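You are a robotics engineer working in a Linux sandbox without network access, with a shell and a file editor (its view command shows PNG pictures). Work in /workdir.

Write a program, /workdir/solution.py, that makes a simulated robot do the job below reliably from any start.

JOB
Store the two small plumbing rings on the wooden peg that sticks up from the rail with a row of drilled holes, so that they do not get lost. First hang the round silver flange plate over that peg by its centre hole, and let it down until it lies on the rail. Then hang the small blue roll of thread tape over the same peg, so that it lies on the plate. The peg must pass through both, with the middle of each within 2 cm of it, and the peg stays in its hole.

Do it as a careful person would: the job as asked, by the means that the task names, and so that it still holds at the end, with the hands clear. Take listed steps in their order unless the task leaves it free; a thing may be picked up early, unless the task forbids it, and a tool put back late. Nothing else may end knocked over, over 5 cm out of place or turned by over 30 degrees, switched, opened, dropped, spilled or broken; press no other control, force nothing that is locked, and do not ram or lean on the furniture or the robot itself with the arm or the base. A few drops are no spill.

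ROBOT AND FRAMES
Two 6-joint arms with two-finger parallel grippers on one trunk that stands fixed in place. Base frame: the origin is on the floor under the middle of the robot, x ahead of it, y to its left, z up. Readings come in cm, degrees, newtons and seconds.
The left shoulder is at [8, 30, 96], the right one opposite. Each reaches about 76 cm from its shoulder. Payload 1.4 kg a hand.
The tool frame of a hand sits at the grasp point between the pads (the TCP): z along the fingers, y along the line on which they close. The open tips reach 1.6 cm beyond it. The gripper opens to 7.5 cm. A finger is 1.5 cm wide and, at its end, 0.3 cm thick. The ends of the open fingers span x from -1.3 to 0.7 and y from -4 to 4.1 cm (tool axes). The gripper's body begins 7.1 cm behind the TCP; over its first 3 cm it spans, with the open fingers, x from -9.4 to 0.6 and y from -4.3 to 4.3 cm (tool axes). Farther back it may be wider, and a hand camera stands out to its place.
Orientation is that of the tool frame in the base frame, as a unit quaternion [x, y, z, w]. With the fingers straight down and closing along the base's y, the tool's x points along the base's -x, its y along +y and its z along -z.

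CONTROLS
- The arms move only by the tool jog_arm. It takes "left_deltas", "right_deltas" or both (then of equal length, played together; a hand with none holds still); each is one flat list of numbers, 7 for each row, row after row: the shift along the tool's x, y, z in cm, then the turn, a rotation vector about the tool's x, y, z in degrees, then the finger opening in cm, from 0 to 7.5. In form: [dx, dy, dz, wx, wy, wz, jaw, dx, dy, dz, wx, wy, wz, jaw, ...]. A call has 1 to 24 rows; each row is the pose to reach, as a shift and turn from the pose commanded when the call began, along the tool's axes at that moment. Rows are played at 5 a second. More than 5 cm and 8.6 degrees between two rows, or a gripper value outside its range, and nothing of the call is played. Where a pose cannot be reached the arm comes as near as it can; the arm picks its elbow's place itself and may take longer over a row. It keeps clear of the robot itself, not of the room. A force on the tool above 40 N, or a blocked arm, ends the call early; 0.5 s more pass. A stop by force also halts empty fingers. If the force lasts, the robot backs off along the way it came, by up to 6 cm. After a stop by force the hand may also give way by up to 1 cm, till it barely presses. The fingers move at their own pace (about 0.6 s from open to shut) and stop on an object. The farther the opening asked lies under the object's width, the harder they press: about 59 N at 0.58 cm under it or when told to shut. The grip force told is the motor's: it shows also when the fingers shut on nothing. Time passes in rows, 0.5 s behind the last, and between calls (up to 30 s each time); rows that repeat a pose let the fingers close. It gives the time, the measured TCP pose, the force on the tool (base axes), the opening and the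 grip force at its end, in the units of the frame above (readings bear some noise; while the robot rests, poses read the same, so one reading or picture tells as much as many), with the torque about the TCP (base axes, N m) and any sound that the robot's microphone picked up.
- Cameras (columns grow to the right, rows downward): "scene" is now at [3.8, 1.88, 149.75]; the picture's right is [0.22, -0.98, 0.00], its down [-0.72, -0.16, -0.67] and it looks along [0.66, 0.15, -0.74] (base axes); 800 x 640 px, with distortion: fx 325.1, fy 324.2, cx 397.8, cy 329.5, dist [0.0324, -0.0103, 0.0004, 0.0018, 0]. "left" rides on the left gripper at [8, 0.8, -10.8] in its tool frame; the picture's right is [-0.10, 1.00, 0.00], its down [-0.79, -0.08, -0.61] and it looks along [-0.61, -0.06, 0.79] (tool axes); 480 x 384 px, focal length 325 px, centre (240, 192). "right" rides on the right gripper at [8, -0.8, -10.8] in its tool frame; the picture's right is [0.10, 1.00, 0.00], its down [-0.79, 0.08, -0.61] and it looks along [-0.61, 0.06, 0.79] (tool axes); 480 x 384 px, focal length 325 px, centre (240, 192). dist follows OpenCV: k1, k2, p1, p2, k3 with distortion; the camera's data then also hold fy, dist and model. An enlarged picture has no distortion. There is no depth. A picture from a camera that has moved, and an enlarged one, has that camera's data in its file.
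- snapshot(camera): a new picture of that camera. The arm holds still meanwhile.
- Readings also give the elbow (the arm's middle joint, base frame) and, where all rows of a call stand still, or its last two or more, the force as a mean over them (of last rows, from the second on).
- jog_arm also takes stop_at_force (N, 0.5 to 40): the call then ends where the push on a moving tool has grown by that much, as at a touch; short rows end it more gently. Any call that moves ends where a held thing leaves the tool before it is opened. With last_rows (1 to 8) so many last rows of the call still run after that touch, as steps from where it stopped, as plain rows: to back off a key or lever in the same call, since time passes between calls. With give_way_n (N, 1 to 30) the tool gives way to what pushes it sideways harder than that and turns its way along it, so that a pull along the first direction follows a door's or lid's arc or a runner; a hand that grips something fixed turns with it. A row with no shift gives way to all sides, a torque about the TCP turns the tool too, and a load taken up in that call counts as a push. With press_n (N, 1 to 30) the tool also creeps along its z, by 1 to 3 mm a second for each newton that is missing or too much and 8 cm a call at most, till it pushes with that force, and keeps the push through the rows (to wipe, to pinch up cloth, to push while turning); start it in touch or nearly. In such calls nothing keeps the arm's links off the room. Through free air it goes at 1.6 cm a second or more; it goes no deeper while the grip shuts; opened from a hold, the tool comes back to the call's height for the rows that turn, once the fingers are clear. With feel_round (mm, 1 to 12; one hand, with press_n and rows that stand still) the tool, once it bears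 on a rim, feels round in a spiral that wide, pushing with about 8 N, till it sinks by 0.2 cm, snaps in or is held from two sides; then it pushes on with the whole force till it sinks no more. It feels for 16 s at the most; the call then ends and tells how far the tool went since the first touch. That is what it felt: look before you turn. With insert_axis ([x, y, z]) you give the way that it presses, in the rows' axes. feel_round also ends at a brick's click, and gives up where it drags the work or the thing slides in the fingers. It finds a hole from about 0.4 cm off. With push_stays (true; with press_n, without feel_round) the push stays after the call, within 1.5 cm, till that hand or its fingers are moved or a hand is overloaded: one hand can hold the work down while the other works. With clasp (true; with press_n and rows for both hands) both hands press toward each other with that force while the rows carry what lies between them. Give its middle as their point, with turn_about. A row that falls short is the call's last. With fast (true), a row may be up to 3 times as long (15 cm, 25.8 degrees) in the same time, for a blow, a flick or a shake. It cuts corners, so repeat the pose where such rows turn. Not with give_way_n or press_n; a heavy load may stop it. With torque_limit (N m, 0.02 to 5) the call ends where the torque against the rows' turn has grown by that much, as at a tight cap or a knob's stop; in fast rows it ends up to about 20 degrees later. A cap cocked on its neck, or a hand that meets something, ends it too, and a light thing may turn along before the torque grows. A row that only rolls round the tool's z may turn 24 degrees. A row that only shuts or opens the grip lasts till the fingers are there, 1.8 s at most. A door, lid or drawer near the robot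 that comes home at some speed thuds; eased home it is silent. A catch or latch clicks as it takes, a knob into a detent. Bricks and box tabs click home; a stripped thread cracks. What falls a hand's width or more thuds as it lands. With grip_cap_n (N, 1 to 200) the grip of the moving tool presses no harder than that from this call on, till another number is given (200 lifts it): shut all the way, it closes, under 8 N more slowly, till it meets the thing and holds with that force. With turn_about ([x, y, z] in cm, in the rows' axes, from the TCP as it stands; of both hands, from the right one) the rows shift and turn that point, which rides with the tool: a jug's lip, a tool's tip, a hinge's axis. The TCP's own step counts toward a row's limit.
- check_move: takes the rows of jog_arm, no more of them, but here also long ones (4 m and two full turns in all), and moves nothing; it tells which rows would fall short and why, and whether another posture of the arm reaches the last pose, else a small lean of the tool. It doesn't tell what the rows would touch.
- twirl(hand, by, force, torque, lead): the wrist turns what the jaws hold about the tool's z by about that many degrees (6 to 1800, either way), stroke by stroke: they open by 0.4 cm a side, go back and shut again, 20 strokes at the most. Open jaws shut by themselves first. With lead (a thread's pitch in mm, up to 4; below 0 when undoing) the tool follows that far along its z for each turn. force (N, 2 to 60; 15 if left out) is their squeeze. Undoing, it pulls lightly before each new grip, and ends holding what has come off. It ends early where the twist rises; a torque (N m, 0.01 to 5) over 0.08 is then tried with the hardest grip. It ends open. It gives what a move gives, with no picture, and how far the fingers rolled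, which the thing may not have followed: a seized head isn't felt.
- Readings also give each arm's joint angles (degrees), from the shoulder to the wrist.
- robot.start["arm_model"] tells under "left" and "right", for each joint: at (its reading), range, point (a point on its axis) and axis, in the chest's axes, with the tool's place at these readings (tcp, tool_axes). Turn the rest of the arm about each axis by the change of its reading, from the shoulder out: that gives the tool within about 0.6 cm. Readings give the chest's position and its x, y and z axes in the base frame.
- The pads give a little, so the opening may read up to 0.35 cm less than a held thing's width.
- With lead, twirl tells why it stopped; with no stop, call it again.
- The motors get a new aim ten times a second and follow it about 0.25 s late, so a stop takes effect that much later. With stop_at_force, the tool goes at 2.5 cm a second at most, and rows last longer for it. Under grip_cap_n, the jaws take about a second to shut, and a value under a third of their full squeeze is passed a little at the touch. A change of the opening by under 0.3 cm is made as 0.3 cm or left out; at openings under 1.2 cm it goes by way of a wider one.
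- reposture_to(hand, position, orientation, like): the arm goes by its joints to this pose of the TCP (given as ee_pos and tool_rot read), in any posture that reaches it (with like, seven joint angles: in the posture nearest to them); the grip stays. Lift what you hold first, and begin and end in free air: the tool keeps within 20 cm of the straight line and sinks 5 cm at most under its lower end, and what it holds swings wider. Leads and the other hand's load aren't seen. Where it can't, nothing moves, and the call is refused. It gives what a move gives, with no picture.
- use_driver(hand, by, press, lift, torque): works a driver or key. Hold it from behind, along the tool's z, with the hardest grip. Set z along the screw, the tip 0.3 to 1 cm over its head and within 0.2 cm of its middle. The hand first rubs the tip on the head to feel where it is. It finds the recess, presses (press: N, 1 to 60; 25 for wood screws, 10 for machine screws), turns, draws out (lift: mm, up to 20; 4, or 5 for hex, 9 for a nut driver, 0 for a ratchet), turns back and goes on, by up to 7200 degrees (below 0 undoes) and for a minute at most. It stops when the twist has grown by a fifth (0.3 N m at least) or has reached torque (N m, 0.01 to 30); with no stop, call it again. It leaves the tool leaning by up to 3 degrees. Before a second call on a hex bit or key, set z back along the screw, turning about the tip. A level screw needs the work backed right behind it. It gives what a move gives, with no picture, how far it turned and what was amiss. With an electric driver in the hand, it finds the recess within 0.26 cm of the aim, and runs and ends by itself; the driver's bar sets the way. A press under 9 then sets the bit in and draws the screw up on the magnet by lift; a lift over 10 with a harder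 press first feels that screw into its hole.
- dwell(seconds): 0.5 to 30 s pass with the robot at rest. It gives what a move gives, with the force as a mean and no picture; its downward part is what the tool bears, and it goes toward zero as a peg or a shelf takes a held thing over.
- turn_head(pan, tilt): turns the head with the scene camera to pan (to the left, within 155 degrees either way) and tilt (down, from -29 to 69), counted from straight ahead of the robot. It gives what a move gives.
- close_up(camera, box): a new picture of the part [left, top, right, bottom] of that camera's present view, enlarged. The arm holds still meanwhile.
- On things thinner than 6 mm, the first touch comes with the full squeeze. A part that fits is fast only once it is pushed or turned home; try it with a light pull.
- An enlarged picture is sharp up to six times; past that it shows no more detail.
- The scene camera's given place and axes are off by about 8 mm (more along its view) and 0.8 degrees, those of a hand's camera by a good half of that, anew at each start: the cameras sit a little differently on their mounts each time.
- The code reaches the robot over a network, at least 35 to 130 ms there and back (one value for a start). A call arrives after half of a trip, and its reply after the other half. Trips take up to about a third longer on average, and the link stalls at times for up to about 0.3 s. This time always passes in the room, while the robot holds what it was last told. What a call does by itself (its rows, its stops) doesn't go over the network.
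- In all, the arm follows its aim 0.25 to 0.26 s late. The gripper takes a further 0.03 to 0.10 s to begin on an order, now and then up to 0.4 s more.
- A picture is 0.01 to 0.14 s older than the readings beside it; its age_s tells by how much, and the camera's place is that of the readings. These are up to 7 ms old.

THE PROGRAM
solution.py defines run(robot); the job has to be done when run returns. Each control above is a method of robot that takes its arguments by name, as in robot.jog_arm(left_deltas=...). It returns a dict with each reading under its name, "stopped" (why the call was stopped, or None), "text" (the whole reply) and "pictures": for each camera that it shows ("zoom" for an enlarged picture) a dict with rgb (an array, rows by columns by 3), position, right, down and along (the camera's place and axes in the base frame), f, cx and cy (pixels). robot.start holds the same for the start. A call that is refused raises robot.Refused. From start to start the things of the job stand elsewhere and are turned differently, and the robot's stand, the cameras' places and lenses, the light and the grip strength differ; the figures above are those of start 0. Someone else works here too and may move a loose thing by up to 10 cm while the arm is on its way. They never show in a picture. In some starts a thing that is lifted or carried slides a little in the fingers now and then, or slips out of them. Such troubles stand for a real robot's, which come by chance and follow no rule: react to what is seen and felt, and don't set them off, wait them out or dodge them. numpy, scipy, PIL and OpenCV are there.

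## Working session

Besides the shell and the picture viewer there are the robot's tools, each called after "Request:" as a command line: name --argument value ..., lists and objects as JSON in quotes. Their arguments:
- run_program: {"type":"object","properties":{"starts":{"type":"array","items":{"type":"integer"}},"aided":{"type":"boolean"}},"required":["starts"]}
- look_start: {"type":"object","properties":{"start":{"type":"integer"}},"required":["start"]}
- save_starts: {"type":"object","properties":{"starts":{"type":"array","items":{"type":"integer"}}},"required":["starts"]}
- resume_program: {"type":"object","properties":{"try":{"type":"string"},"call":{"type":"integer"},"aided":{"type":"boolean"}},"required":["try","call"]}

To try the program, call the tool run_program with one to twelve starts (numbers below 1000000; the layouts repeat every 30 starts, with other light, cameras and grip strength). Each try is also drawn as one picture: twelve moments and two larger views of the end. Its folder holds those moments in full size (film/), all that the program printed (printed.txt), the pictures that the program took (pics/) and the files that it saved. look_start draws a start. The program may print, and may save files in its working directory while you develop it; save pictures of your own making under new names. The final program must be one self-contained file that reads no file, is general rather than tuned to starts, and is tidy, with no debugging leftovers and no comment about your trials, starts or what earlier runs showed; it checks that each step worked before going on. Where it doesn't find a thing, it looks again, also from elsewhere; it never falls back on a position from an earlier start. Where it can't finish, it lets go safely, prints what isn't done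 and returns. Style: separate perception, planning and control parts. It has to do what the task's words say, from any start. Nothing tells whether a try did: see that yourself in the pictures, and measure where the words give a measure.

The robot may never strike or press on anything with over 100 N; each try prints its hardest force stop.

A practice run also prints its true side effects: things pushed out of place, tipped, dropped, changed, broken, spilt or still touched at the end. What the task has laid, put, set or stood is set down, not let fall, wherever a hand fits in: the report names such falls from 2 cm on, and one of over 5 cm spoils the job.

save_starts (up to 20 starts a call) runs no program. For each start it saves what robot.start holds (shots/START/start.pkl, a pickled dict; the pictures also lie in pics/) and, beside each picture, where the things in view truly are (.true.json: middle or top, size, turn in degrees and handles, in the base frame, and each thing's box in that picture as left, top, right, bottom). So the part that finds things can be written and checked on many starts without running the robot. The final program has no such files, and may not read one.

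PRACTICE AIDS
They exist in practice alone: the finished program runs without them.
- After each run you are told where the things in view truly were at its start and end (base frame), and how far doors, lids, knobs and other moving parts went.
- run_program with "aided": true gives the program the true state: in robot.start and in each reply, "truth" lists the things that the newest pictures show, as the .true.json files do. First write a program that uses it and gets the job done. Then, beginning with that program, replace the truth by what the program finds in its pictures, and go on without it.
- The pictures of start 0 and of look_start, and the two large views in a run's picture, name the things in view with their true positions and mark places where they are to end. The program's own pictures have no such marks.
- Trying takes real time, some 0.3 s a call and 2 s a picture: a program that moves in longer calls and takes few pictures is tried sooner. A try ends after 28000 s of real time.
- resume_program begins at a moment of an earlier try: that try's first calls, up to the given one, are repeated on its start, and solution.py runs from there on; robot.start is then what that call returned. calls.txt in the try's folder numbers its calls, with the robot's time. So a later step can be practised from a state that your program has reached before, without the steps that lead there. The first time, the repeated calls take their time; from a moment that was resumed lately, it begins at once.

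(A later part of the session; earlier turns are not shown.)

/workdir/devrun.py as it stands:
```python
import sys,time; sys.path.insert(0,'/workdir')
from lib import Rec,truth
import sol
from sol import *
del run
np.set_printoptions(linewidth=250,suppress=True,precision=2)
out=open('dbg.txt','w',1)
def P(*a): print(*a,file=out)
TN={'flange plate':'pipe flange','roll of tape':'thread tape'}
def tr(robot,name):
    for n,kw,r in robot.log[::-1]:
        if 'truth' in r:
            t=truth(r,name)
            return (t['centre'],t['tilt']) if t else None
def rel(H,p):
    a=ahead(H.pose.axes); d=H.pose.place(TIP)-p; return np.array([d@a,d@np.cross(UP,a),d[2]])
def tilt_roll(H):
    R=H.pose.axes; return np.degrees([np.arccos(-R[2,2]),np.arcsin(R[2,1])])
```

```bash
cd /workdir; cat src/p7*.py
```

```text
# --------------------------------------------------------------------------
# Control: the job
# --------------------------------------------------------------------------

GRIP_FORCE = 20
MAX_SETBACKS = 14
MAX_REPEATS = 5  # of one and the same setback


class Setback(Exception):
    """A step did not work; the hand is to let go safely and look again."""


class Job:
    def __init__(self, robot):
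        self.head = Head(robot)
        self.left, self.right = Hand(robot, "left"), Hand(robot, "right")
        self.hand = self.left
        self.layout = None
        self.stored = []              # the rings last seen in their places on the peg
        self.ring = self.held = None  # the ring in the fingers, and its pose in the tool's frame
        self.pulling = False          # whether the fingertips may be down in or behind the plate

    # ---- getting about

    def go(self, goal, pace=3.0):
        way = plan_carry(self.hand, self.layout, goal, self.ring, self.held) if self.layout else [goal]
        self.hand.travel(*way, pace=pace)

    def park(self):
        rest = Pose(self.hand.home.origin + [3, 0, 12], tool_axes(0, 25))
        if np.linalg.norm(self.hand.pose.origin - rest.origin) > 3:
            self.go(rest)

    def use(self, hand):
        if hand is not self.hand:
            self.park()
            self.hand = hand
            self.park()
        if not hand.calibrated:
            hand.calibrate()

    # ---- looking

    def overlook(self):
        """The layout as the scene camera shows it, or None."""
        view = self.head.look(WORK_AREA[0], 45)
        found = search_rail(view, self.head.look, self.layout and (self.layout.rail, self.layout.rail_pose))
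        edge = found and find_edge(view, found[1].origin - Rail.HEIGHT * UP, np.arange(4, 30, 0.1), 25)
        if edge is None:
            return None
        layout = Layout(found[0], upright(found[1]), edge)
        for ring in RINGS:
            layout.note(ring, search_ring(view, ring, layout.bench_height, self.head.look))
        return layout

    def survey(self):
        """Find the things with the scene camera, turning the head if need be, and check them with the hand's."""
        self.park()
        self.use(self.left)
        layout = self.overlook()
        for pan in (-20, 20):
            if layout and all(ring in layout.rings or ring in self.stored for ring in RINGS):
                break
            self.head.face(WORK_AREA[0], pan)
            layout = self.overlook() or layout
        if layout is None:
            raise Setback("the rail with the peg is not to be seen")
        self.layout = layout
        self.inspect(1.5, 2.5)

    def search_by_hand(self, ring):
        """Look for a ring with the hand's camera, from several places over the bench's edge."""
        layout = self.layout
        for side in (-8, -20, 6):
            point = layout.peg + side * layout.edge.axes[:, 1] - (layout.inset(layout.peg) + 3) * layout.inward
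            self.go(pointing_at(self.hand, point + 8 * UP, 25))
            layout.note(ring, search_ring(self.hand.look(), ring, layout.bench_height))
            if ring in layout.rings:
                return
        raise Setback(f"the {ring.name} is not to be seen")

    def see_rail(self, view, shift, lean):
        layout = self.layout
        for ring in self.stored:
            view.cover(ring.hull(layout.seat(ring)))
        seen = find_rail(view, layout.rail, layout.rail_pose, shift, lean)
        if seen is None:
            raise Setback("the rail is not where it was")
        seen = self.hand.align(view, seen, layout.rail_pose.axes)
        layout.shift(seen.place(layout.rail.peg_foot) - layout.peg)

    def inspect(self, shift, lean):
        """Look at the peg from close by, and note which rings lie on it; the roll's height tells of the plate."""
        hand, layout = self.hand, self.layout
        pose = pointing_at(hand, layout.peg + (PEG.height + 2) * UP, 47)
        self.go(pose.shifted(-7 * ahead(pose.axes)))
        self.see_rail(hand.look(), shift, lean)
        view, self.stored = hand.look(), []
        for count, ring in reversed(list(enumerate(RINGS, 1))):
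            seen = find_ring(view, ring, layout.seat(ring), 0.4, 1.5)
            if seen is not None and layout.is_seated(ring, seen):
                self.stored = list(RINGS[:count])
                layout.rings.update({ring: layout.seat(ring) for ring in self.stored})
                return

    def see_lying(self, ring, anew=False):
        """Find a ring near where it was; give the view, with the ring masked out."""
        layout, view, expected = self.layout, self.hand.look(), self.layout.rings[ring]
        seen = find_ring(view, ring, expected, 1.5, 2) if anew else track_ring(view, ring, expected, 0.6, 1.2)
        seen = seen or find_ring(view, ring, expected, 1.5, 12)
        if seen is None:
            raise Setback(f"the {ring.name} is not where it was")
        if seen.lean < 7:
            seen = self.hand.align(view, seen, upright(seen).axes)
        if not self.pulling and np.linalg.norm(seen.origin - expected.origin) < 2.5:
            layout.shift(seen.origin - expected.origin)
        layout.rings[ring] = seen
        view.cover(ring.hull(seen))
        return view

    def see_inset(self, view, play):
        """How far the plate's middle lies from the bench's edge, which is sought within some cm of where it was."""
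        layout, middle = self.layout, self.layout.rings[PLATE].origin
        edge = find_edge(view, middle, layout.inset(middle) + np.arange(-play, play, 0.04), 12)
        if edge is None:
            raise Setback("the bench's edge is not where it was")
        layout.edge = edge
        return layout.inset(middle)

    def tip_offset(self, ring):
        """Where the fingertips are, counted from the middle of a lying ring's underside."""
        return self.layout.rings[ring].local(self.hand.pose.place(TIP))

    def holds(self, ring):
        return -1.0 < self.hand.reading("opening") - ring.width < 0.15

    def see_held(self):
        """Find how the ring sits in the fingers now; give the view, with the ring masked out."""
        ring, hand = self.ring, self.hand
        if not self.holds(ring):
            raise Setback(f"the {ring.name} is not between the fingers")
        view, expected = hand.look(), hand.pose @ self.held
        seen = track_ring(view, ring, expected, 0.2, 1.5) or track_ring(view, ring, expected, 0.7, 10)
        if seen is None:
            raise Setback(f"the {ring.name} is not to be seen between the fingers")
        self.held = hand.pose.inverse() @ seen
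        view.cover(ring.hull(seen))
        return view

    def see_over_peg(self, shift=0.4, lean=1.0):
        """Where the held ring is, counted from the foot of the peg."""
        self.see_rail(self.see_held(), shift, lean)
        return self.hand.pose.place(self.held.origin) - self.layout.peg

    # ---- coming down on a ring

    def hand_for(self, ring):
        """The left hand, unless the right one gets at a ring with far more ease."""
        left, right = (least_tilt(hand, self.layout.rings[ring].origin + UP) for hand in (self.left, self.right))
        if left <= max(right, 44) and plan_approach(self.left, self.layout, ring) is not None:
            return self.left
        return self.right

    def come_down(self, ring, opening, plan, stages, beyond=0.0):
        """Bring the fingertips over a ring, or some way beyond its middle, through (height, play) stages.

        `plan` gives the tool's axes for that, or None. The axes that were used are returned.
        """
        def aim(height):
            return self.layout.rings[ring].place(height * UP) + beyond * ahead(axes)

        hand, axes = self.hand, plan()
        if axes is None:
            raise Setback(f"there is no way to the {ring.name}")
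        hand.grip(opening, GRIP_FORCE)
        self.go(tips_at(aim(4.5) - 2 * ahead(axes), axes))
        self.see_lying(ring, anew=True)
        better = plan()
        axes = axes if better is None else better
        for height, play in stages:
            for _ in range(4):
                hand.nudge(tips_at(aim(height), axes))
                self.see_lying(ring)
                miss = (hand.pose.place(TIP) - aim(height)) @ self.layout.rings[ring].axes
                if np.linalg.norm(flat(miss)) < play and miss[2] < play + 0.3:
                    break
        if np.linalg.norm(flat(miss)) > 0.7 or miss[2] > 0.7:
            raise Setback(f"the fingers do not get to the {ring.name}")
        return axes

    # ---- sliding the plate to the edge

    def press_down(self):
        """Press the fingertips lightly on what the plate lies on."""
        self.pulling = True
        normal = self.layout.rings[PLATE].axes[:, 2]
        self.hand.push(-(self.tip_offset(PLATE)[2] + 0.7) * normal)
        self.see_lying(PLATE)

    def pull(self, shift, axes):
        """Move the fingertips, and the plate with them, by a level shift; give the view from there."""
        hand, layout = self.hand, self.layout
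        before, sink = hand.pose.place(TIP), max(self.tip_offset(PLATE)[2] - 0.3, 0)
        hand.nudge(tips_at(before + flat(shift) - 2 * sink * UP, axes), pace=0.5)
        layout.rings[PLATE] = layout.rings[PLATE].shifted(flat(hand.pose.place(TIP) - before))
        return self.see_lying(PLATE)

    def slacken(self):
        """Take the strain of the pull off the arm, and lift the fingers."""
        lag, inward = self.hand.lag, self.layout.inward
        self.hand.push(flat(lag) + 0.6 * inward, lag + 0.8 * inward + 3.5 * UP)
        self.pulling = False

    def tow_plate(self):
        """Put the shut fingertips into the plate's hole, and tow it to where it can be raked."""
        self.use(self.hand_for(PLATE))
        hand, layout = self.hand, self.layout
        self.come_down(PLATE, 0, lambda: plan_approach(hand, layout, PLATE), [(2.4, 0.4), (1.3, 0.25)], -0.25)
        way = plan_tow(hand, self.left, layout)
        if way is None:
            raise Setback(f"there is no way to the bench's edge for the {PLATE.name}")
        self.press_down()
        for point in way:
            axes = pointing_at(hand, point, max(SLIDE_TILT, least_tilt(hand, point))).axes
            for _ in range(4):
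                self.pull(point - layout.rings[PLATE].origin, axes)
                offset = self.tip_offset(PLATE)
                if np.linalg.norm(flat(offset)) > 1.0 or offset[2] > 0.8:
                    raise Setback(f"the fingers are not in the hole of the {PLATE.name}")
                if np.linalg.norm(flat(point - layout.rings[PLATE].origin)) < 0.8:
                    break
        self.slacken()

    def rake_plate(self):
        """Put the fingertips down behind the plate, and draw it out in ever shorter steps till it juts out."""
        self.use(self.left)
        hand, layout = self.hand, self.layout
        axes = self.come_down(PLATE, RAKE_OPENING, lambda: plan_rake(hand, layout, layout.rings[PLATE].origin),
                              [(1.5, 0.4)], RAKE_BEYOND)
        self.press_down()
        inset, play = layout.inset(layout.rings[PLATE].origin), 2.0
        for _ in range(14):
            slack = max(np.linalg.norm(flat(self.tip_offset(PLATE))) - RAKE_TOUCH, 0)
            step = max(inset - SAFE_INSET + 0.6, 0 if slack > 0.25 else min(inset - INSET, 0.6))
            view = self.pull(-(slack + step / (ahead(axes) @ layout.inward)) * ahead(axes), hand.pose.axes)
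            if np.linalg.norm(flat(self.tip_offset(PLATE))) < RAKE_TOUCH - 0.8:
                raise Setback(f"the fingers have slid over the {PLATE.name}")
            inset = layout.inset(layout.rings[PLATE].origin)
            if inset < SAFE_INSET + 0.5:
                inset, play = self.see_inset(view, play), 0.8
                if inset < INSET + 0.14:
                    break
        # The hand sways as it slackens, so the fingers first part from the plate, lest they push it over the edge.
        hand.push(0.3 * ahead(axes))
        hand.grip(WIDE_OPEN)
        self.slacken()

    # ---- taking a ring

    def close_on(self, ring):
        hand = self.hand
        hand.grip(ring.width + 0.4)
        hand.grip(ring.width - 1.6, GRIP_FORCE)
        if not self.holds(ring):
            raise Setback(f"the {ring.name} does not stay between the fingers")
        self.ring, self.held = ring, hand.pose.inverse() @ self.layout.rings[ring]

    def face_plate(self):
        """Bring the open left hand before the plate; tell whether it juts out far enough to be pinched."""
        self.use(self.left)
        self.hand.grip(WIDE_OPEN)
        self.go(self.layout.pinch_pose(self.layout.rings[PLATE].origin, 2.0, 4.0), pace=2)
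        return self.see_inset(self.see_lying(PLATE, anew=True), 2.0) < MAX_INSET

    def pinch_plate(self):
        """Go down before the edge and forward till the fingers touch it, then take the plate and lift it."""
        hand, layout = self.hand, self.layout

        def miss(gap, height):
            return layout.pinch_pose(layout.rings[PLATE].origin, gap, height).place(TIP) - hand.pose.place(TIP)

        for height, play in ((1.0, 0.8), (0.25 - PINCH_DEPTH, 0.25)):
            for _ in range(4):
                hand.nudge(layout.pinch_pose(layout.rings[PLATE].origin, 1.3, height))
                self.see_lying(PLATE)
                if np.abs(miss(1.3, height)[1:]).max() < play:
                    break
        way = [flat(miss(-0.8, 0))]
        for _ in range(5):
            hand.push(*way)
            self.see_lying(PLATE)
            fix = miss(0, -PINCH_DEPTH)
            short, aside, up = fix @ layout.edge.axes
            if short < 0.2 and abs(aside) < 0.5 and abs(up) < 0.25:
                break
            fix += max(-short, 0) * layout.inward
            way = [fix - 2 * layout.inward, fix]
        if short > 0.6 or abs(aside) > 0.7 or up < -0.35:
            raise Setback(f"the fingers do not get round the {PLATE.name}")
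        self.close_on(PLATE)
        ease = hand.lag * [0.4, 0.4, 1]
        hand.push(ease + 2.2 * UP, ease + 3.5 * UP + 4 * layout.inward)
        self.see_held()

    def grasp_roll(self):
        self.come_down(ROLL, ROLL.opening, lambda: plan_approach(self.hand, self.layout, ROLL),
                       [(TAPE.height + 1.7, 0.45), (TAPE.height + 0.4, 0.3), (GRASP_HEIGHT, 0.25)])
        self.close_on(ROLL)
        self.hand.nudge(self.hand.pose.shifted(2.6 * UP), pace=0.3)
        self.see_held()

    # ---- letting it down

    def room_below(self, floor):
        """How far the held ring can sink till it, or the fingers, meet a surface at that height."""
        pose = self.hand.pose
        return min(self.ring.hull(pose @ self.held)[:, 2].min(), pose.place(TIP)[2] - 0.05) - floor

    def release(self):
        hand = self.hand
        self.layout.rings[self.ring] = upright(hand.pose @ self.held)
        hand.grip(self.ring.opening)
        self.ring = None
        hand.nudge(hand.pose.shifted(3.5 * UP))

    def put_down(self, spot):
        """Carry the held ring to a spot on the bench, and let go of it there."""
        hand = self.hand
        axes = plan_holding(hand, self.held, spot + 2 * UP)
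        self.go(holding_at(spot + 3.5 * UP, hand.pose.axes if axes is None else axes, self.held), pace=1.2)
        for _ in range(3):
            room = self.room_below(spot[2])
            if room < 0.3:
                break
            hand.nudge(hand.pose.shifted(-(room + 0.3) * UP))
        self.release()

    def hang(self):
        hand, layout, ring = self.hand, self.layout, self.ring

        def planned():
            axes = plan_holding(hand, self.held, layout.peg + (PEG.height + 1.5) * UP)
            if axes is None:
                raise Setback(f"the {ring.name} sits askew in the fingers")
            return axes

        def over_peg(height, short=0.0):
            return holding_at(layout.peg + height * UP - short * ahead(axes), axes, self.held)

        axes = planned()
        self.go(over_peg(PEG.height + 2.3, 7.5), pace=1.5)
        self.see_over_peg(1.2, 2)
        axes = planned()
        hand.travel(over_peg(PEG.height + 2.3), pace=1)
        offset = self.see_over_peg()
        for _ in range(4):
            if np.linalg.norm(flat(offset)) < 0.2:
                break
            hand.nudge(over_peg(PEG.height + 1.6))
            offset = self.see_over_peg()
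        for _ in range(10):
            room = self.room_below(layout.seat(ring).origin[2])
            if room < 0.2:
                return self.release()
            hand.nudge(over_peg(offset[2] - min(1.1, room + 0.3)))
            offset = self.see_over_peg()
        raise Setback(f"the {ring.name} does not go down the peg")

    def let_go(self):
        """Set down whatever the hand still holds, and lift the fingers clear."""
        hand, layout, ring = self.hand, self.layout, self.ring
        if self.pulling:
            self.slacken()
        if ring and self.holds(ring):
            offset = hand.pose.place(self.held.origin) - layout.peg
            spot = plan_spot([hand], layout, ring)
            if spot is None or (np.hypot(*offset[:2]) < 0.8 and offset[2] < PEG.height - 0.5):
                self.release()
            else:
                self.put_down(spot)
        self.ring = None
        hand.grip(WIDE_OPEN)

    # ---- the steps of the job

    def fetch_plate(self):
        layout = self.layout
        for _ in range(4):
            middle = layout.rings[PLATE].origin
            if layout.inset(middle) > MAX_INSET or not self.left.reaches(layout.pinch_pose(middle, 0, 0), 30):
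                if not layout.lies_on_bench(PLATE) or plan_rake(self.left, layout, middle, margin=3) is None:
                    self.tow_plate()
                self.rake_plate()
            if self.face_plate():
                return self.pinch_plate()
        raise Setback(f"the {PLATE.name} does not get to the bench's edge")

    def fetch_roll(self):
        if plan_approach(self.left, self.layout, ROLL) is None:
            spot = plan_spot([self.left, self.right], self.layout, ROLL)
            if spot is None:
                raise Setback(f"there is no room for the {ROLL.name}")
            self.use(self.right)
            self.grasp_roll()
            self.put_down(spot)
            self.use(self.left)
        self.grasp_roll()

    def work(self):
        self.survey()
        for ring, fetch in ((PLATE, self.fetch_plate), (ROLL, self.fetch_roll)):
            if ring in self.stored:
                continue
            if ring not in self.layout.rings:
                self.search_by_hand(ring)
            fetch()
            self.hang()
            self.stored.append(ring)
            self.inspect(0.6, 1.5)
            if ring not in self.stored:
                raise Setback(f"the {ring.name} does not lie in its place")


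def run(robot):
    job, setbacks = Job(robot), []
    while len(setbacks) < MAX_SETBACKS and all(setbacks.count(setback) < MAX_REPEATS for setback in setbacks):
        try:
            job.work()
            break
        except (Setback, robot.Refused) as trouble:
            setbacks.append(str(trouble))
            print(f"Setback: {trouble}.")
            job.let_go()
    job.park()
    for ring in RINGS:
        print(f"Done: the {ring.name} lies on the peg." if ring in job.stored
              else f"Not done: the {ring.name} is not on the peg.")
```

```bash
cd /workdir; cat src/p1*.py src/p2*.py src/p3*.py
```

```text
# --------------------------------------------------------------------------
# Geometry
# --------------------------------------------------------------------------

UP = np.array([0.0, 0.0, 1.0])


def unit(vectors):
    return vectors / np.maximum(np.linalg.norm(vectors, axis=-1, keepdims=True), 1e-9)


def turn(rotation_vector):
    """Rotation matrix of a rotation vector given in degrees."""
    return Rotation.from_rotvec(rotation_vector, degrees=True).as_matrix()


def turn_vector(matrix):
    return Rotation.from_matrix(matrix).as_rotvec(degrees=True)


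def turn_onto(source, target):
    """The smallest rotation that takes one unit vector onto another."""
    axis = np.cross(source, target)
    return turn(unit(axis) * np.degrees(np.arctan2(np.linalg.norm(axis), source @ target)))


class Pose:
    """A frame: its origin, and its axes as the columns of a matrix."""

    def __init__(self, origin, axes=None):
        self.origin = np.array(origin, float)
        self.axes = np.eye(3) if axes is None else np.array(axes, float)

    def __matmul__(self, other):
        return Pose(self.place(other.origin), self.axes @ other.axes)

    def place(self, points):
        return np.asarray(points) @ self.axes.T + self.origin

    def local(self, points):
        return (np.asarray(points) - self.origin) @ self.axes

    def inverse(self):
        return Pose(self.local(np.zeros(3)), self.axes.T)

    def shifted(self, shift):
        return Pose(self.origin + shift, self.axes)

    def moved(self, step):
        """The frame after a shift (cm) and a turn about its origin (degrees)."""
        return Pose(self.origin + step[:3], turn(step[3:]) @ self.axes)

    def step_to(self, other):
        return np.r_[other.origin - self.origin, turn_vector(other.axes @ self.axes.T)]

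    @property
    def lean(self):
        """Angle between the frame's z axis and the vertical."""
        return np.degrees(np.arccos(np.clip(self.axes[2, 2], -1, 1)))


def subdivide(start, poses, shift, angle):
    """A way from `start` through poses, in steps of at most that many cm and degrees."""
    way = []
    for last, pose in zip([start, *poses], poses):
        step = last.step_to(pose)
        count = int(np.ceil(max(np.linalg.norm(step[:3]) / shift, np.linalg.norm(step[3:]) / angle, 1)))
        way += [last.moved(step * (k + 1) / count) for k in range(count)]
    return way
# --------------------------------------------------------------------------
# Perception: shapes, each of which tells the edges that it shows to an eye
# --------------------------------------------------------------------------

def line_edge(start, end, spacing):
    start, end = np.array(start, float), np.array(end, float)
    count = max(2, round(np.linalg.norm(end - start) / spacing))
    shares = (np.arange(count)[:, None] + 0.5) / count
    return start + shares * (end - start), np.tile(unit(end - start), (count, 1))


def circle_edge(centre, radius, count):
    angles = np.arange(count) * 2 * np.pi / count
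    outward = np.column_stack([np.cos(angles), np.sin(angles), np.zeros(count)])
    return np.asarray(centre) + radius * outward, np.cross(UP, outward)


class Turned:
    """A convex body of revolution, given by (radius, height, sharp) corners from the bottom up."""

    def __init__(self, corners, spacing):
        self.corners = np.array([corner[:2] for corner in corners], float)
        self.sharp = [corner[2] for corner in corners]
        self.spacing = spacing
        self.radius, self.height = self.corners.max(axis=0)
        self.normals = unit(np.diff(self.corners, axis=0)[:, ::-1] * [1, -1])

    def edges(self, eye):
        return self._circles(eye) + self._flanks(eye)

    def _circles(self, eye):
        found = []
        for index, (radius, height) in enumerate(self.corners):
            count = max(20, round(2 * np.pi * radius / self.spacing))
            points, tangents = circle_edge(height * UP, radius, count)
            sight = unit(eye - points)
            sight = np.column_stack([np.sum(sight * np.cross(tangents, UP), axis=1), sight[:, 2]])
            facing = sight @ self.normals[max(index - 1, 0):index + 1].T > 0
            shown = facing.any(axis=1) & (self.sharp[index] | ~facing.all(axis=1))
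            found.append((points, tangents, shown))
        return found

    def _flanks(self, eye):
        found = []
        for low, high, normal in zip(self.corners, self.corners[1:], self.normals):
            if normal[0] < 0.05:
                continue
            cosine = (normal @ low - normal[1] * eye[2]) / (normal[0] * np.hypot(*eye[:2]) + 1e-9)
            for side in (-1, 1):
                angle = np.arctan2(eye[1], eye[0]) + side * np.arccos(np.clip(cosine, -1, 1))
                ends = [(r * np.cos(angle), r * np.sin(angle), z) for r, z in (low, high)]
                points, tangents = line_edge(*ends, self.spacing / 2)
                found.append((points, tangents, np.full(len(points), abs(cosine) < 1)))
        return found

    def corner_points(self):
        return np.vstack([circle_edge(z * UP, r, 16)[0] for r, z in self.corners])


class Rail:
    """The drilled rail, about the middle of its top, with its length along y."""

    HALF_WIDTH, HALF_LENGTH, HEIGHT = 2.52, 10.98, 3.33
    HOLES, HOLE_RADIUS = (-7.5, -2.5, 2.5, 7.5), 0.52

    def __init__(self, peg_hole=None):
        self.peg_hole = peg_hole
        self.low = np.array([-self.HALF_WIDTH, -self.HALF_LENGTH, -self.HEIGHT])
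        self.high = np.array([self.HALF_WIDTH, self.HALF_LENGTH, 0.0])

    @property
    def peg_foot(self):
        return np.array([0.0, self.peg_hole, 0.0])

    def edges(self, eye):
        found = []
        for axis in range(3):
            others = [k for k in range(3) if k != axis]
            for sides in ((0, 0), (0, 1), (1, 0), (1, 1)):
                start, end, shown = self.low.copy(), self.high.copy(), False
                for k, side in zip(others, sides):
                    start[k] = end[k] = (self.low, self.high)[side][k]
                    shown |= eye[k] > self.high[k] if side else eye[k] < self.low[k]
                points, tangents = line_edge(start, end, 0.4 if axis == 1 else 0.25)
                found.append((points, tangents, np.full(len(points), shown)))
        for hole in self.HOLES:
            points, tangents = circle_edge([0, hole, 0], self.HOLE_RADIUS, 24)
            found.append((points, tangents, np.full(len(points), hole != self.peg_hole)))
        if self.peg_hole is not None:
            found += [(points + self.peg_foot, *rest) for points, *rest in PEG.edges(eye - self.peg_foot)]
        return found

    def corner_points(self):
        return np.array(np.meshgrid(*zip(self.low, self.high))).reshape(3, -1).T


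class Fingers:
    """The outline that the two fingers show to the hand's camera, in the tool's frame."""

    OUTLINE = np.array([(0.59, 2.06, -4.32), (0.60, 0.73, -1.17), (0.65, 0.22, 1.48), (0.50, 0.01, 1.60),
                        (-0.51, 0.00, 1.58), (-1.78, 0.00, 0.19), (-4.48, 0.17, -2.87)])

    def __init__(self, opening):
        self.outlines = [(self.OUTLINE + [0, opening / 2, 0]) * [1, side, 1] for side in (-1, 1)]

    def edges(self, eye):
        lines = [line_edge(a, b, 0.15) for outline in self.outlines for a, b in zip(outline, outline[1:])]
        return [(points, tangents, np.ones(len(points), bool)) for points, tangents in lines]


FLANGE = Turned([(0.86, 0, True), (3.05, 0, True), (2.865, 0.51, True), (2.04, 0.735, False),
                 (1.19, 0.855, False), (0.86, 0.83, True)], 0.2)
TAPE = Turned([(1.08, 0, True), (1.23, 0, True), (2.69, 0, True), (2.69, 1.5, True),
               (1.23, 1.5, True), (1.08, 1.5, True)], 0.2)
PEG = Turned([(0.48, 0, True), (0.48, 2.7, True), (0.395, 2.82, True), (0, 2.82, False)], 0.2)
# --------------------------------------------------------------------------
# Perception: finding a shape in a picture by its edges
# --------------------------------------------------------------------------

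class View:
    """An undistorted picture and the pose of its camera (x right, y down, z ahead)."""

    WEAK_EDGE = 0.02

    def __init__(self, picture, camera):
        self.rgb, self.camera = picture["rgb"], camera
        self.focal = picture["f"]
        self.centre = np.array([picture["cx"], picture["cy"]], float) - 0.5
        self.size = np.array(self.rgb.shape[1::-1])
        self.free = np.ones(self.rgb.shape[:2], np.uint8)
        self.gradient = self._gradient(self.rgb.astype(np.float32), 1.0)
        self.log_grey = np.log(cv2.GaussianBlur(self.rgb.astype(np.float32).mean(axis=2), (0, 0), 0.8) + 15)

    @staticmethod
    def _gradient(image, blur):
        image = cv2.GaussianBlur(image, (0, 0), blur)
        level = cv2.GaussianBlur(image.mean(axis=2), (0, 0), 3 * blur)[..., None] + 40
        return [cv2.Sobel(image, cv2.CV_32F, *order, scale=1 / 8) / level for order in ((1, 0), (0, 1))]

    def project(self, points):
        local = self.camera.local(points)
        return self.centre + self.focal * local[..., :2] / np.maximum(local[..., 2:], 0.1)

    def ray(self, pixels):
        """Directions through pixels, scaled to a depth of one."""
        flat = (np.asarray(pixels) - self.centre) / self.focal
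        return np.concatenate([flat, np.ones_like(flat[..., :1])], axis=-1) @ self.camera.axes.T

    def depth(self, points):
        return self.camera.local(points)[..., 2]

    def from_above(self, middle, half_size, pixels_per_cm):
        """The picture as the same camera would take it looking straight down, round a point."""
        camera = Pose(self.camera.origin, [[0, -1, 0], [-1, 0, 0], [0, 0, -1]])
        offset, size = camera.local(middle), (2 * pixels_per_cm * np.array(half_size[::-1])).astype(int)
        cx, cy = size / 2 - pixels_per_cm * offset[:2]
        picture = {"rgb": np.zeros((size[1], size[0], 3), np.uint8), "f": pixels_per_cm * offset[2], "cx": cx, "cy": cy}
        cells = np.dstack(np.meshgrid(np.arange(size[0]), np.arange(size[1])))
        source = self.project(camera.origin + 100 * View(picture, camera).ray(cells)).astype(np.float32)
        picture["rgb"] = cv2.remap(self.rgb, source, None, cv2.INTER_LINEAR, borderMode=cv2.BORDER_REPLICATE)
        view = View(picture, camera)
        view.free = cv2.remap(self.free, source, None, cv2.INTER_NEAREST)
        return view

    def colours(self, points):
        columns, rows = np.clip(self.project(points), 0, self.size - 1).round().astype(int).T
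        return self.rgb[rows, columns].astype(float)

    def brightness(self, pixels):
        """The logarithm of the picture's brightness, between its pixels too."""
        return cv2.remap(self.log_grey, pixels.astype(np.float32), None, cv2.INTER_LINEAR)

    def cover(self, points, margin=3):
        """Leave out the part of the picture that the hull of these points hides."""
        hull = cv2.convexHull(np.clip(self.project(points), -5000, 5000).round().astype(np.int32))
        cv2.fillConvexPoly(self.free, hull, 0)
        cv2.polylines(self.free, [hull], True, 0, 2 * margin)

    def shows(self, pixels):
        inside = np.all((pixels >= 2) & (pixels <= self.size - 3), axis=-1)
        cells = np.clip(pixels, 0, self.size - 1).round().astype(int)
        return inside & (self.free[cells[..., 1], cells[..., 0]] > 0)

    def trace(self, shape, pose):
        """The shape's edge points, with their pixels and their normals in the picture."""
        parts = shape.edges(pose.local(self.camera.origin))
        points, tangents, shown = (np.concatenate(column) for column in zip(*parts))
        points, tangents = pose.place(points[shown]), tangents[shown] @ pose.axes.T
        pixels = self.project(points)
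        normals = unit(self.project(points + 0.01 * tangents) - pixels)[:, ::-1] * [1, -1]
        return points, pixels, normals

    def edges_across(self, pixels, normals, reach):
        """Offsets and strengths (0 to 1) of the edges that lie across each normal."""
        steps = np.arange(-reach - 1, reach + 2, dtype=float)
        grid = (pixels[:, None] + steps[:, None] * normals[:, None]).astype(np.float32)
        gx, gy = (cv2.remap(g, grid, None, cv2.INTER_LINEAR) for g in self.gradient)
        nx, ny = normals[:, 0, None, None], normals[:, 1, None, None]
        across = np.linalg.norm(gx * nx + gy * ny, axis=2)
        along = np.linalg.norm(gy * nx - gx * ny, axis=2)[:, 1:-1]
        before, here, after = across[:, :-2], across[:, 1:-1], across[:, 2:]
        peak = (here >= before) & (here > after)
        offsets = steps[1:-1] + peak * 0.5 * (after - before) / np.maximum(2 * here - before - after, 1e-9)
        strength = np.maximum(here - along, 0) ** 2 * peak
        return offsets, strength / (strength + self.WEAK_EDGE ** 2)

    def direction_field(self, shrink):
        """A small picture of the edges, as doubled-angle vectors of saturated length."""
        small = cv2.resize(self.rgb.astype(np.float32), None, fx=1 / shrink, fy=1 / shrink,
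                           interpolation=cv2.INTER_AREA)
        gx, gy = self._gradient(small, 0.7)
        field = np.dstack([np.sum(gx * gx - gy * gy, axis=2), np.sum(2 * gx * gy, axis=2)])
        field /= np.linalg.norm(field, axis=2, keepdims=True) + (3 * self.WEAK_EDGE) ** 2
        field *= cv2.resize(self.free, field.shape[1::-1], interpolation=cv2.INTER_NEAREST)[..., None]
        return cv2.GaussianBlur(field, (0, 0), 0.7)


class Fit:
    """A pose of a shape, and the share of its edges that the pictures bear out."""

    def __init__(self, pose, support, points):
        self.pose, self.support, self.points = pose, support, points

    @property
    def is_sound(self):
        return self.support > 0.5 and self.points > 50

    def merit(self):
        return self.support * self.points / (self.points + 40)


def refine(shape, view, pose, expected, spread, blurs=(3, 2, 1.5, 1, 1)):
    """Pull a pose onto the picture's edges; `spread` is how far it may lie from `expected`."""
    stiffness = np.diag(1.0 / np.asarray(spread, float) ** 2)
    for blur in blurs:
        points, pixels, normals = view.trace(shape, pose)
        seen = view.shows(pixels) & (view.depth(points) > 3)
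        if seen.sum() < 12:
            return Fit(pose, 0.0, 0)
        points, pixels, normals = points[seen], pixels[seen], normals[seen]
        pull = np.column_stack([normals * view.focal, -np.sum(normals * (pixels - view.centre), axis=1)])
        pull = (pull / view.depth(points)[:, None]) @ view.camera.axes.T
        slopes = np.hstack([pull, np.radians(np.cross(points - pose.origin, pull))])
        offsets, strengths = view.edges_across(pixels, normals, int(3 * blur) + 1)
        step, away = np.zeros(6), expected.step_to(pose)
        for _ in range(5):
            match = strengths * np.exp(-0.5 * ((offsets - (slopes @ step)[:, None]) / blur) ** 2)
            mass = match.sum(axis=1)
            target = np.sum(match * offsets, axis=1) / (mass + 1e-9)
            weighted = slopes.T * (mass / (mass + 0.3) / (2 * blur) ** 2)
            step = np.linalg.solve(weighted @ slopes + stiffness, weighted @ target - stiffness @ away)
        pose = pose.moved(step)
    return Fit(pose, match.max(axis=1).mean(), len(points))


def sweep(shape, view, guesses, reach, shrink):
    """Slide each guess across the picture by up to `reach` cm; give the placings, best first."""
    field = view.direction_field(shrink)
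    placings = []
    for guess in guesses:
        _, pixels, normals = view.trace(shape, guess)
        depth, anchor = view.depth(guess.origin), view.project(guess.origin)
        span = int(np.ceil(reach * view.focal / depth / shrink))
        cells = ((pixels + 0.5) / shrink - 0.5).round().astype(int)
        useful = np.all((cells > -span) & (cells < view.size / shrink + span), axis=1)
        if useful.sum() < 12:
            continue
        cells, normals = cells[useful], normals[useful]
        doubled = np.column_stack([normals[:, 0] ** 2 - normals[:, 1] ** 2, 2 * normals.prod(axis=1)])
        low, high = cells.min(axis=0), cells.max(axis=0) + 1
        stencil = np.zeros((*(high - low)[::-1], 2), np.float32)
        rarity = 1.3 - doubled @ doubled.mean(axis=0)
        stencil[cells[:, 1] - low[1], cells[:, 0] - low[0]] = doubled * rarity[:, None]
        window = cv2.warpAffine(field, np.float32([[1, 0, span - low[0]], [0, 1, span - low[1]]]),
                                tuple(int(n) for n in high - low + 2 * span), flags=cv2.INTER_NEAREST)
        scores = cv2.matchTemplate(window, stencil, cv2.TM_CCORR) / np.linalg.norm(stencil, axis=2).sum()
        for _ in range(2):
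            _, score, _, best = cv2.minMaxLoc(scores)
            cv2.circle(scores, best, 4, -1, -1)
            pixel = anchor + (np.array(best) - span) * shrink
            placings.append((score, Pose(view.camera.origin + depth * view.ray(pixel), guess.axes)))
    return [pose for _, pose in sorted(placings, key=lambda placing: -placing[0])]


def distinct(view, poses, apart, count):
    """The first poses of a list, but no more than three on the same spot of the picture."""
    chosen, pixels = [], []
    for pose in poses:
        pixel = view.project(pose.origin)
        if sum(np.linalg.norm(other - pixel) < apart for other in pixels) < 3:
            chosen.append(pose)
            pixels.append(pixel)
            if len(chosen) == count:
                break
    return chosen


def locate(shape, view, expected, spread, is_good, grain=0.14, guesses=100, finalists=10):
    """The pose of the best good fit within about twice `spread` (3 shifts, 3 turns) of the expected; or None."""
    spread = np.asarray(spread, float)
    sight = unit(expected.origin - view.camera.origin)
    samples = 4 * qmc.Halton(4, scramble=False).random(guesses + 1)[1:] - 2
    poses = [expected.moved(np.r_[sight * np.linalg.norm(sight * spread[:3]) * sample[0], sample[1:] * spread[3:]])
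             for sample in samples]
    shrink = max(1, round(grain * view.focal / max(view.depth(expected.origin), 5)))
    starts = distinct(view, sweep(shape, view, poses, 2.2 * spread[:3].max(), shrink), 3 * shrink, finalists)
    blurs = np.geomspace(max(shrink, 2), 1, 7)

    def best_of(fits):
        return max(fits, key=lambda fit: (is_good(fit), fit.merit()))

    best = best_of([refine(shape, view, start, expected, spread, blurs) for start in [expected] + starts])
    best = best_of([best] + [refine(shape, view, best.pose, expected, spread, blurs[skip:]) for skip in (0, 3)])
    return best.pose if is_good(best) else None
```

```bash
cd /workdir; cat src/p4*.py; cat devjob.py; cat exp_lift.py; cat t23.py; cat t15.py
```

```text
# --------------------------------------------------------------------------
# Perception: the things of the job
# --------------------------------------------------------------------------

def blue_share(view, points, ratio):
    red, _, blue = view.colours(points).T
    return np.mean(blue > ratio * red + 2)


def looks_blue(view, pose):
    points = np.vstack([circle_edge(z * UP, 0.7 * TAPE.radius, 24)[0] for z in (0, TAPE.height)])
    return blue_share(view, pose.place(points), 1.2) > 0.55


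def looks_silver(view, pose):
    """Not blue, and not seen edge-on, where any straight line would pass for the plate."""
    points = circle_edge(0.8 * FLANGE.height * UP, 0.7 * FLANGE.radius, 48)[0]
    return unit(pose.local(view.camera.origin))[2] > 0.2 and blue_share(view, pose.place(points), 1.4) < 0.5


class Ring:
    """One of the two rings, and the height over the rail at which it is to lie."""

    def __init__(self, name, shape, looks_right, seat):
        self.name, self.shape, self.looks_right, self.seat = name, shape, looks_right, seat
        self.width = 2 * shape.radius
        self.opening = min(self.width + 1.5, 7.5)

    def hull(self, pose):
        return pose.place(self.shape.corner_points())

    def is_shown(self, view, fit):
        return fit.is_sound and self.looks_right(view, fit.pose)


PLATE = Ring("flange plate", FLANGE, looks_silver, seat=0.0)
ROLL = Ring("roll of tape", TAPE, looks_blue, seat=FLANGE.height)
RINGS = (PLATE, ROLL)

WORK_AREA = (np.array([62.0, 8.0, 90.0]), (20, 36))
SHADE_LINE = np.array([0.84, 0.0, -0.15])  # where the bench's rounded top turns dark, counted from its front edge


def camera_pose(picture):
    axes = np.column_stack([picture["right"], picture["down"], picture["along"]])
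    return Pose(picture["position"], Rotation.from_matrix(axes).as_matrix())


def find_fingers(view, opening):
    """Where the tool's frame lies in a view whose camera pose is given in that frame; or None."""
    return locate(Fingers(opening), view, Pose(np.zeros(3)), [0.7, 0.7, 0.8, 0.4, 0.4, 0.4],
                  lambda fit: fit.support > 0.75, grain=0.12, guesses=40, finalists=6)


def find_ring(view, ring, expected, shift, lean):
    """A ring's pose within some cm and degrees of the expected one, or None."""
    return locate(ring.shape, view, expected, [shift] * 3 + [lean, lean, 0.1], lambda fit: ring.is_shown(view, fit),
                  guesses=100, finalists=12)


def track_ring(view, ring, expected, shift, lean):
    """The same for a ring that was seen there a moment ago, so that its edges alone decide."""
    return locate(ring.shape, view, expected, [shift] * 3 + [lean, lean, 0.1], lambda fit: fit.is_sound,
                  guesses=25 if lean < 3 else 100, finalists=5 if lean < 3 else 12)


def find_rail(view, rail, expected, shift, lean):
    """The rail's pose within some cm and degrees of the expected one, or None."""
    wide = shift > 0.7
    return locate(rail, view, expected, [shift] * 3 + [lean, lean, 2 * lean],
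                  lambda fit: fit.support > 0.55 and fit.points > 100,
                  grain=0.16, guesses=150 if wide else 25, finalists=15 if wide else 4)


def find_edge(view, point, distances, half_length):
    """The bench's front edge, at one of these distances from a point on the bench; or None.

    It is found as the line where the lit top ends, and is given as a frame with x pointing inward.
    """
    along, lines = np.linspace(-half_length, half_length, 61)[:, None], []
    for heading in np.arange(-8, 8.1, 0.5):
        axes = turn(heading * UP)
        points = point + axes @ SHADE_LINE - distances[:, None, None] * axes[:, 0] + along * axes[:, 1]
        pixels = view.project(points)
        normals = unit(view.project(points + 0.1 * axes[:, 1]) - pixels)[..., ::-1] * [1, -1]
        normals *= np.sign(np.sum(normals * (view.project(points + 0.1 * axes[:, 0]) - pixels), -1, keepdims=True))
        contrast = view.brightness(pixels + 1.5 * normals) - view.brightness(pixels - 1.5 * normals)
        seen = view.shows(pixels) & (view.depth(points) > 3)
        scores = np.sum(np.tanh(contrast / 0.3) * seen, axis=1) / (seen.sum(axis=1) + 8)
        lines.append((scores.max(), Pose(point - distances[scores.argmax()] * axes[:, 0], axes)))
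    score, edge = max(lines, key=lambda line: line[0])
    return edge if score > 0.35 else None


def open_holes(view, pose):
    """Those of the rail's holes that look dark."""
    def brightness(hole, radius):
        return view.colours(pose.place(circle_edge([0, hole, 0], radius, 12)[0])).mean()
    return [hole for hole in Rail.HOLES if brightness(hole, 0.2) < 0.72 * brightness(hole, 1.3)]


def search_bench(shape, view, middle, half_size, orientations, tile, count, lean):
    """Fits of a shape anywhere round `middle` at about that height, best first."""
    above = view.from_above(middle, half_size, 10)
    xs, ys = (np.linspace(-half, half, 2 * int(np.ceil(2 * half / tile)) + 1)[1::2] for half in half_size)
    guesses = [Pose(middle + [x, y, 0], axes) for x in xs for y in ys for axes in orientations]
    starts = distinct(above, sweep(shape, above, guesses, tile / 2 + 1, 2), 10, count)
    fits = [refine(shape, view, start, start, [3, 3, 2, lean, lean, 4]) for start in starts]
    return sorted(fits, key=Fit.merit, reverse=True)


def search_ring(view, ring, bench_height, closer=None):
    """The pose of a ring anywhere on the bench or the rail, lying or leaning; or None.

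    `closer` gives an enlarged view round a point, in which a find is checked.
    """
    middle, half_size = WORK_AREA
    leaning = [turn(heading * UP) @ turn([lean, 0, 0]) for heading in range(0, 360, 45) for lean in (18, 36)]
    for height, orientations in ((0, [np.eye(3)]), (Rail.HEIGHT, [np.eye(3)]), (1.5, leaning)):
        plane = np.r_[middle[:2], bench_height + height]
        fits = search_bench(ring.shape, view, plane, half_size, orientations, 12, 48, 1.5 if height != 1.5 else 8)
        for fit in [fit for fit in fits if ring.is_shown(view, fit)][:2]:
            close = closer(fit.pose.origin, 15) if closer else view
            fit = refine(ring.shape, close, fit.pose, fit.pose, [2, 2, 2, 5, 5, 0.1], (4, 3, 2, 1.5, 1, 1))
            if ring.is_shown(close, fit) and fit.points > 120 and (closer or fit.support > 0.62):
                return fit.pose
    return None


def search_rail(view, closer, known=None):
    """The rail with its peg, and its pose; or None. `known` is such a pair, for when rings hide the peg."""
    middle, half_size = WORK_AREA
    headings = [turn(angle * UP) for angle in range(-90, 90, 3)]
    fits = search_bench(Rail(), view, middle + Rail.HEIGHT * UP, half_size, headings, 24, 24, 1.5)
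    fits = [fit for fit in fits if fit.support > 0.45 and len(open_holes(view, fit.pose)) >= 2]
    for fit in fits[:2]:
        close = closer(fit.pose.origin, 17)
        pose = refine(Rail(), close, fit.pose, fit.pose, [1, 1, 1, 1, 1, 1]).pose
        if known:
            return Rail(known[0].peg_hole * np.sign(known[1].axes[:, 1] @ pose.axes[:, 1])), pose
        pegs = [refine(PEG, close, foot, foot, [0.05] * 3 + [1] * 3, (2, 1.5, 1.5))
                for foot in (pose @ Pose([0, hole, 0]) for hole in Rail.HOLES)]
        best = int(np.argmax([peg.support for peg in pegs]))
        if pegs[best].support > 0.4:
            return Rail(Rail.HOLES[best]), pose
    return None


class Head:
    """The scene camera."""

    def __init__(self, robot):
        self.robot = robot
        self.picture = robot.start["pictures"]["scene"]

    def face(self, point, pan_offset):
        sight = point - self.picture["position"]
        self.robot.turn_head(pan=float(np.degrees(np.arctan2(sight[1], sight[0])) + pan_offset),
                             tilt=float(np.degrees(np.arctan2(-sight[2], np.hypot(*sight[:2])))))
        self.picture = self.robot.snapshot(camera="scene")["pictures"]["scene"]

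    def look(self, point, half_width):
        """An enlarged picture of `half_width` cm to either side of a point."""
        whole = View(self.picture, camera_pose(self.picture))
        half = np.minimum(whole.focal * half_width / whole.depth(point) * np.array([1, 0.8]), whole.size / 2)
        middle = np.clip(whole.project(point), half, whole.size - half)
        box = [float(n) for n in np.r_[middle - half, middle + half]]
        picture = self.robot.close_up(camera="scene", box=box)["pictures"]["zoom"]
        return View(picture, camera_pose(picture))
from devrun import *
import traceback
class J(Job):
    def __init__(s,robot): Job.__init__(s,robot); s.R=robot; s.V=True; s.e0=tr(robot,'pipe flange'); s.e0=s.e0 and s.e0[0][0]-7.6
    def st(s): H=s.hand; return f"{H.name[0]} t{H.reply['time']:.0f} tr{tilt_roll(H).round(0)} op{H.reading('opening')} {H.reading('gripper_force')}N el{H.reading('joint angles')[3]:.0f}"
    def tt(s): 
        o=[]
        for n in TN.values():
            t=tr(s.R,n); o.append(f"{t[0]}{t[1] or ''}" if t else '-')
        return ' '.join(o)
    def survey(s):
        s.R.tag='survey'; Job.survey(s); L=s.layout; P('survey',[(p.origin.round(1),round(p.lean),round(float(L.inset(p.origin)),1)) for p in L.rings.values()],s.tt())
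    def come_down(s,ring,*a):
        s.R.tag='down'; n=len(s.R.log)
        try: return Job.come_down(s,ring,*a)
        finally: P(' down',ring.name[:4],(len(s.R.log)-n)//2,rel(s.hand,s.layout.rings[ring].origin),s.st())
    def press_down(s):
        try: return Job.press_down(s)
        finally: P(' press',rel(s.hand,s.layout.rings[PLATE].origin),s.hand.reading('wrist_force'))
    def pull(s,shift,axes):
        s.R.tag='tow'
        try: return Job.pull(s,shift,axes)
        finally: s.V and P('  pull',shift[:2],rel(s.hand,s.layout.rings[PLATE].origin),s.hand.reading('wrist_force'),tr(s.R,'pipe flange'))
    def see_inset(s,*a):
        i=Job.see_inset(s,*a); t=tr(s.R,'pipe flange'); P('   inset %.2f'%i,'true',t and s.e0 and round(t[0][0]-s.e0,1),'head %.1f'%heading_of(s.layout.inward)); return i
    def see_lying(s,ring,*a,**k):
        v=Job.see_lying(s,ring,*a,**k)
        if s.V and s.R.tag=='pinch': P('  pinch',rel(s.hand,s.layout.rings[ring].origin),s.hand.reading('wrist_force'))
        return v
    def pinch_plate(s):
        s.R.tag='pinch'; Job.pinch_plate(s); P('pinched',rel(s.hand,s.hand.pose.place(s.held.origin)),s.st(),s.tt())
    def put_down(s,p):
        s.R.tag='put'; Job.put_down(s,p); P('put',p.round(1),s.st(),s.tt())
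    def see_over_peg(s,*a):
        s.R.tag='hang'
        o=Job.see_over_peg(s,*a); t=tr(s.R,TN[s.ring.name]); g=tr(s.R,'joining peg')
        if s.V: P('  both',o,'true',t and g and np.array(t[0])-g[0]+[0,0,.3-s.ring.shape.height/2],t and t[1],'lean %.0f'%((s.hand.pose@s.held).lean),s.st())
        return o
    def inspect(s,*a):
        s.R.tag='inspect'; Job.inspect(s,*a); 
        if s.stored: P('inspect',len(s.stored),s.tt())
def drive(robot,cls=J,rounds=6):
    robot=Rec(robot)
    try:
        j=cls(robot)
        for k in range(rounds):
            try: j.work(); break
            except Setback as e:
                P('SETBACK',e,j.st(),j.tt()); j.let_go()
        j.park(); P('END',j.st(),j.tt())
    finally: robot.save()
import sys; sys.path.insert(0,'/workdir')
import numpy as np
from lib import truth
from scipy.spatial.transform import Rotation as Rot
def lift(robot,ways,jaw=4.5,force=None,hold=0):
    M=Rot.from_quat(robot.start['left_tool_rot']).as_matrix()
    def go(rows,**k):
        r=robot.jog_arm(left_deltas=[float(x) for x in np.ravel(rows)],**k)
        t=truth(r,'pipe flange')
        print(r['time'],r['left_ee_pos'],r['left_opening'],r['left_gripper_force'],t and (t['centre'],t['tilt']),(r['stopped'] or '')[:40])
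    if force: go([[0,0,0,0,0,0,jaw]]*3,grip_cap_n=force)
    for w in ways:
        d=M.T@np.array(w,float); n=int(np.ceil(np.linalg.norm(d)/0.5))
        go([np.r_[d*(k+1)/n,0,0,0,jaw] for k in range(max(n,1))] if n else [[0,0,0,0,0,0,jaw]]*20)
def deep(robot,down,force,ways):
    M=Rot.from_quat(robot.start['left_tool_rot']).as_matrix()
    def go(w,jaw,**k):
        d=M.T@np.array(w,float); n=max(int(np.ceil(np.linalg.norm(d)/(0.5 if np.linalg.norm(d)<6 else 1.5))),3)
        r=robot.jog_arm(left_deltas=[float(x) for k_ in range(n) for x in np.r_[d*(k_+1)/n,0,0,0,jaw]],**k)
        t=truth(r,'pipe flange')
        print(r['time'],r['left_ee_pos'],r['left_opening'],r['left_gripper_force'],t and (t['centre'],t['tilt']),(r['stopped'] or '')[:40])
    go((-2,0,-down),7.5); go((2,0,0),7.5); go((0,0,0),6.5); go((0,0,0),4.5,grip_cap_n=force)
    for w in ways: go(w,4.5)
from dev import *
import sys
log=load(sys.argv[1]); ts=[float(x) for x in sys.argv[2].split(',')]
ims=[];t=0;allp=[]
for i,(n,kw,r) in enumerate(log):
    t=r.get('time',t)
    if n in('snapshot','close_up'):
        for c,p in r['pictures'].items(): allp.append((t,i,kw.get('tag'),p))
for T in ts:
    t,i,tag,p=min(allp,key=lambda a:abs(a[0]-T)); ims.append((f'{t:.0f} {i} {tag}',p['rgb']))
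sheet(ims,int(sys.argv[3]) if len(sys.argv)>3 else 3,int(sys.argv[4]) if len(sys.argv)>4 else 480)
from dev import *
import sys
log=load(sys.argv[1]); t0,t1=float(sys.argv[2]),float(sys.argv[3])
for i,(n,kw,r) in enumerate(log):
    if 'time' in r and t0<=r['time']<=t1:
        h='left' if 'left_deltas' in kw else 'right' if 'right_deltas' in kw else None
        if h:
            d=np.array(kw[h+'_deltas']).reshape(-1,7)
            print(i,round(r['time'],1),h[0],len(d),'jaw %.2f'%d[-1,6],kw.get('grip_cap_n',''),'pos',r[h+'_ee_pos'],'op',r[h+'_opening'],r[h+'_gripper_force'],'F',r[h+'_wrist_force'],r['stopped'] or '',tr(log,'pipe flange',i)['centre'])
```

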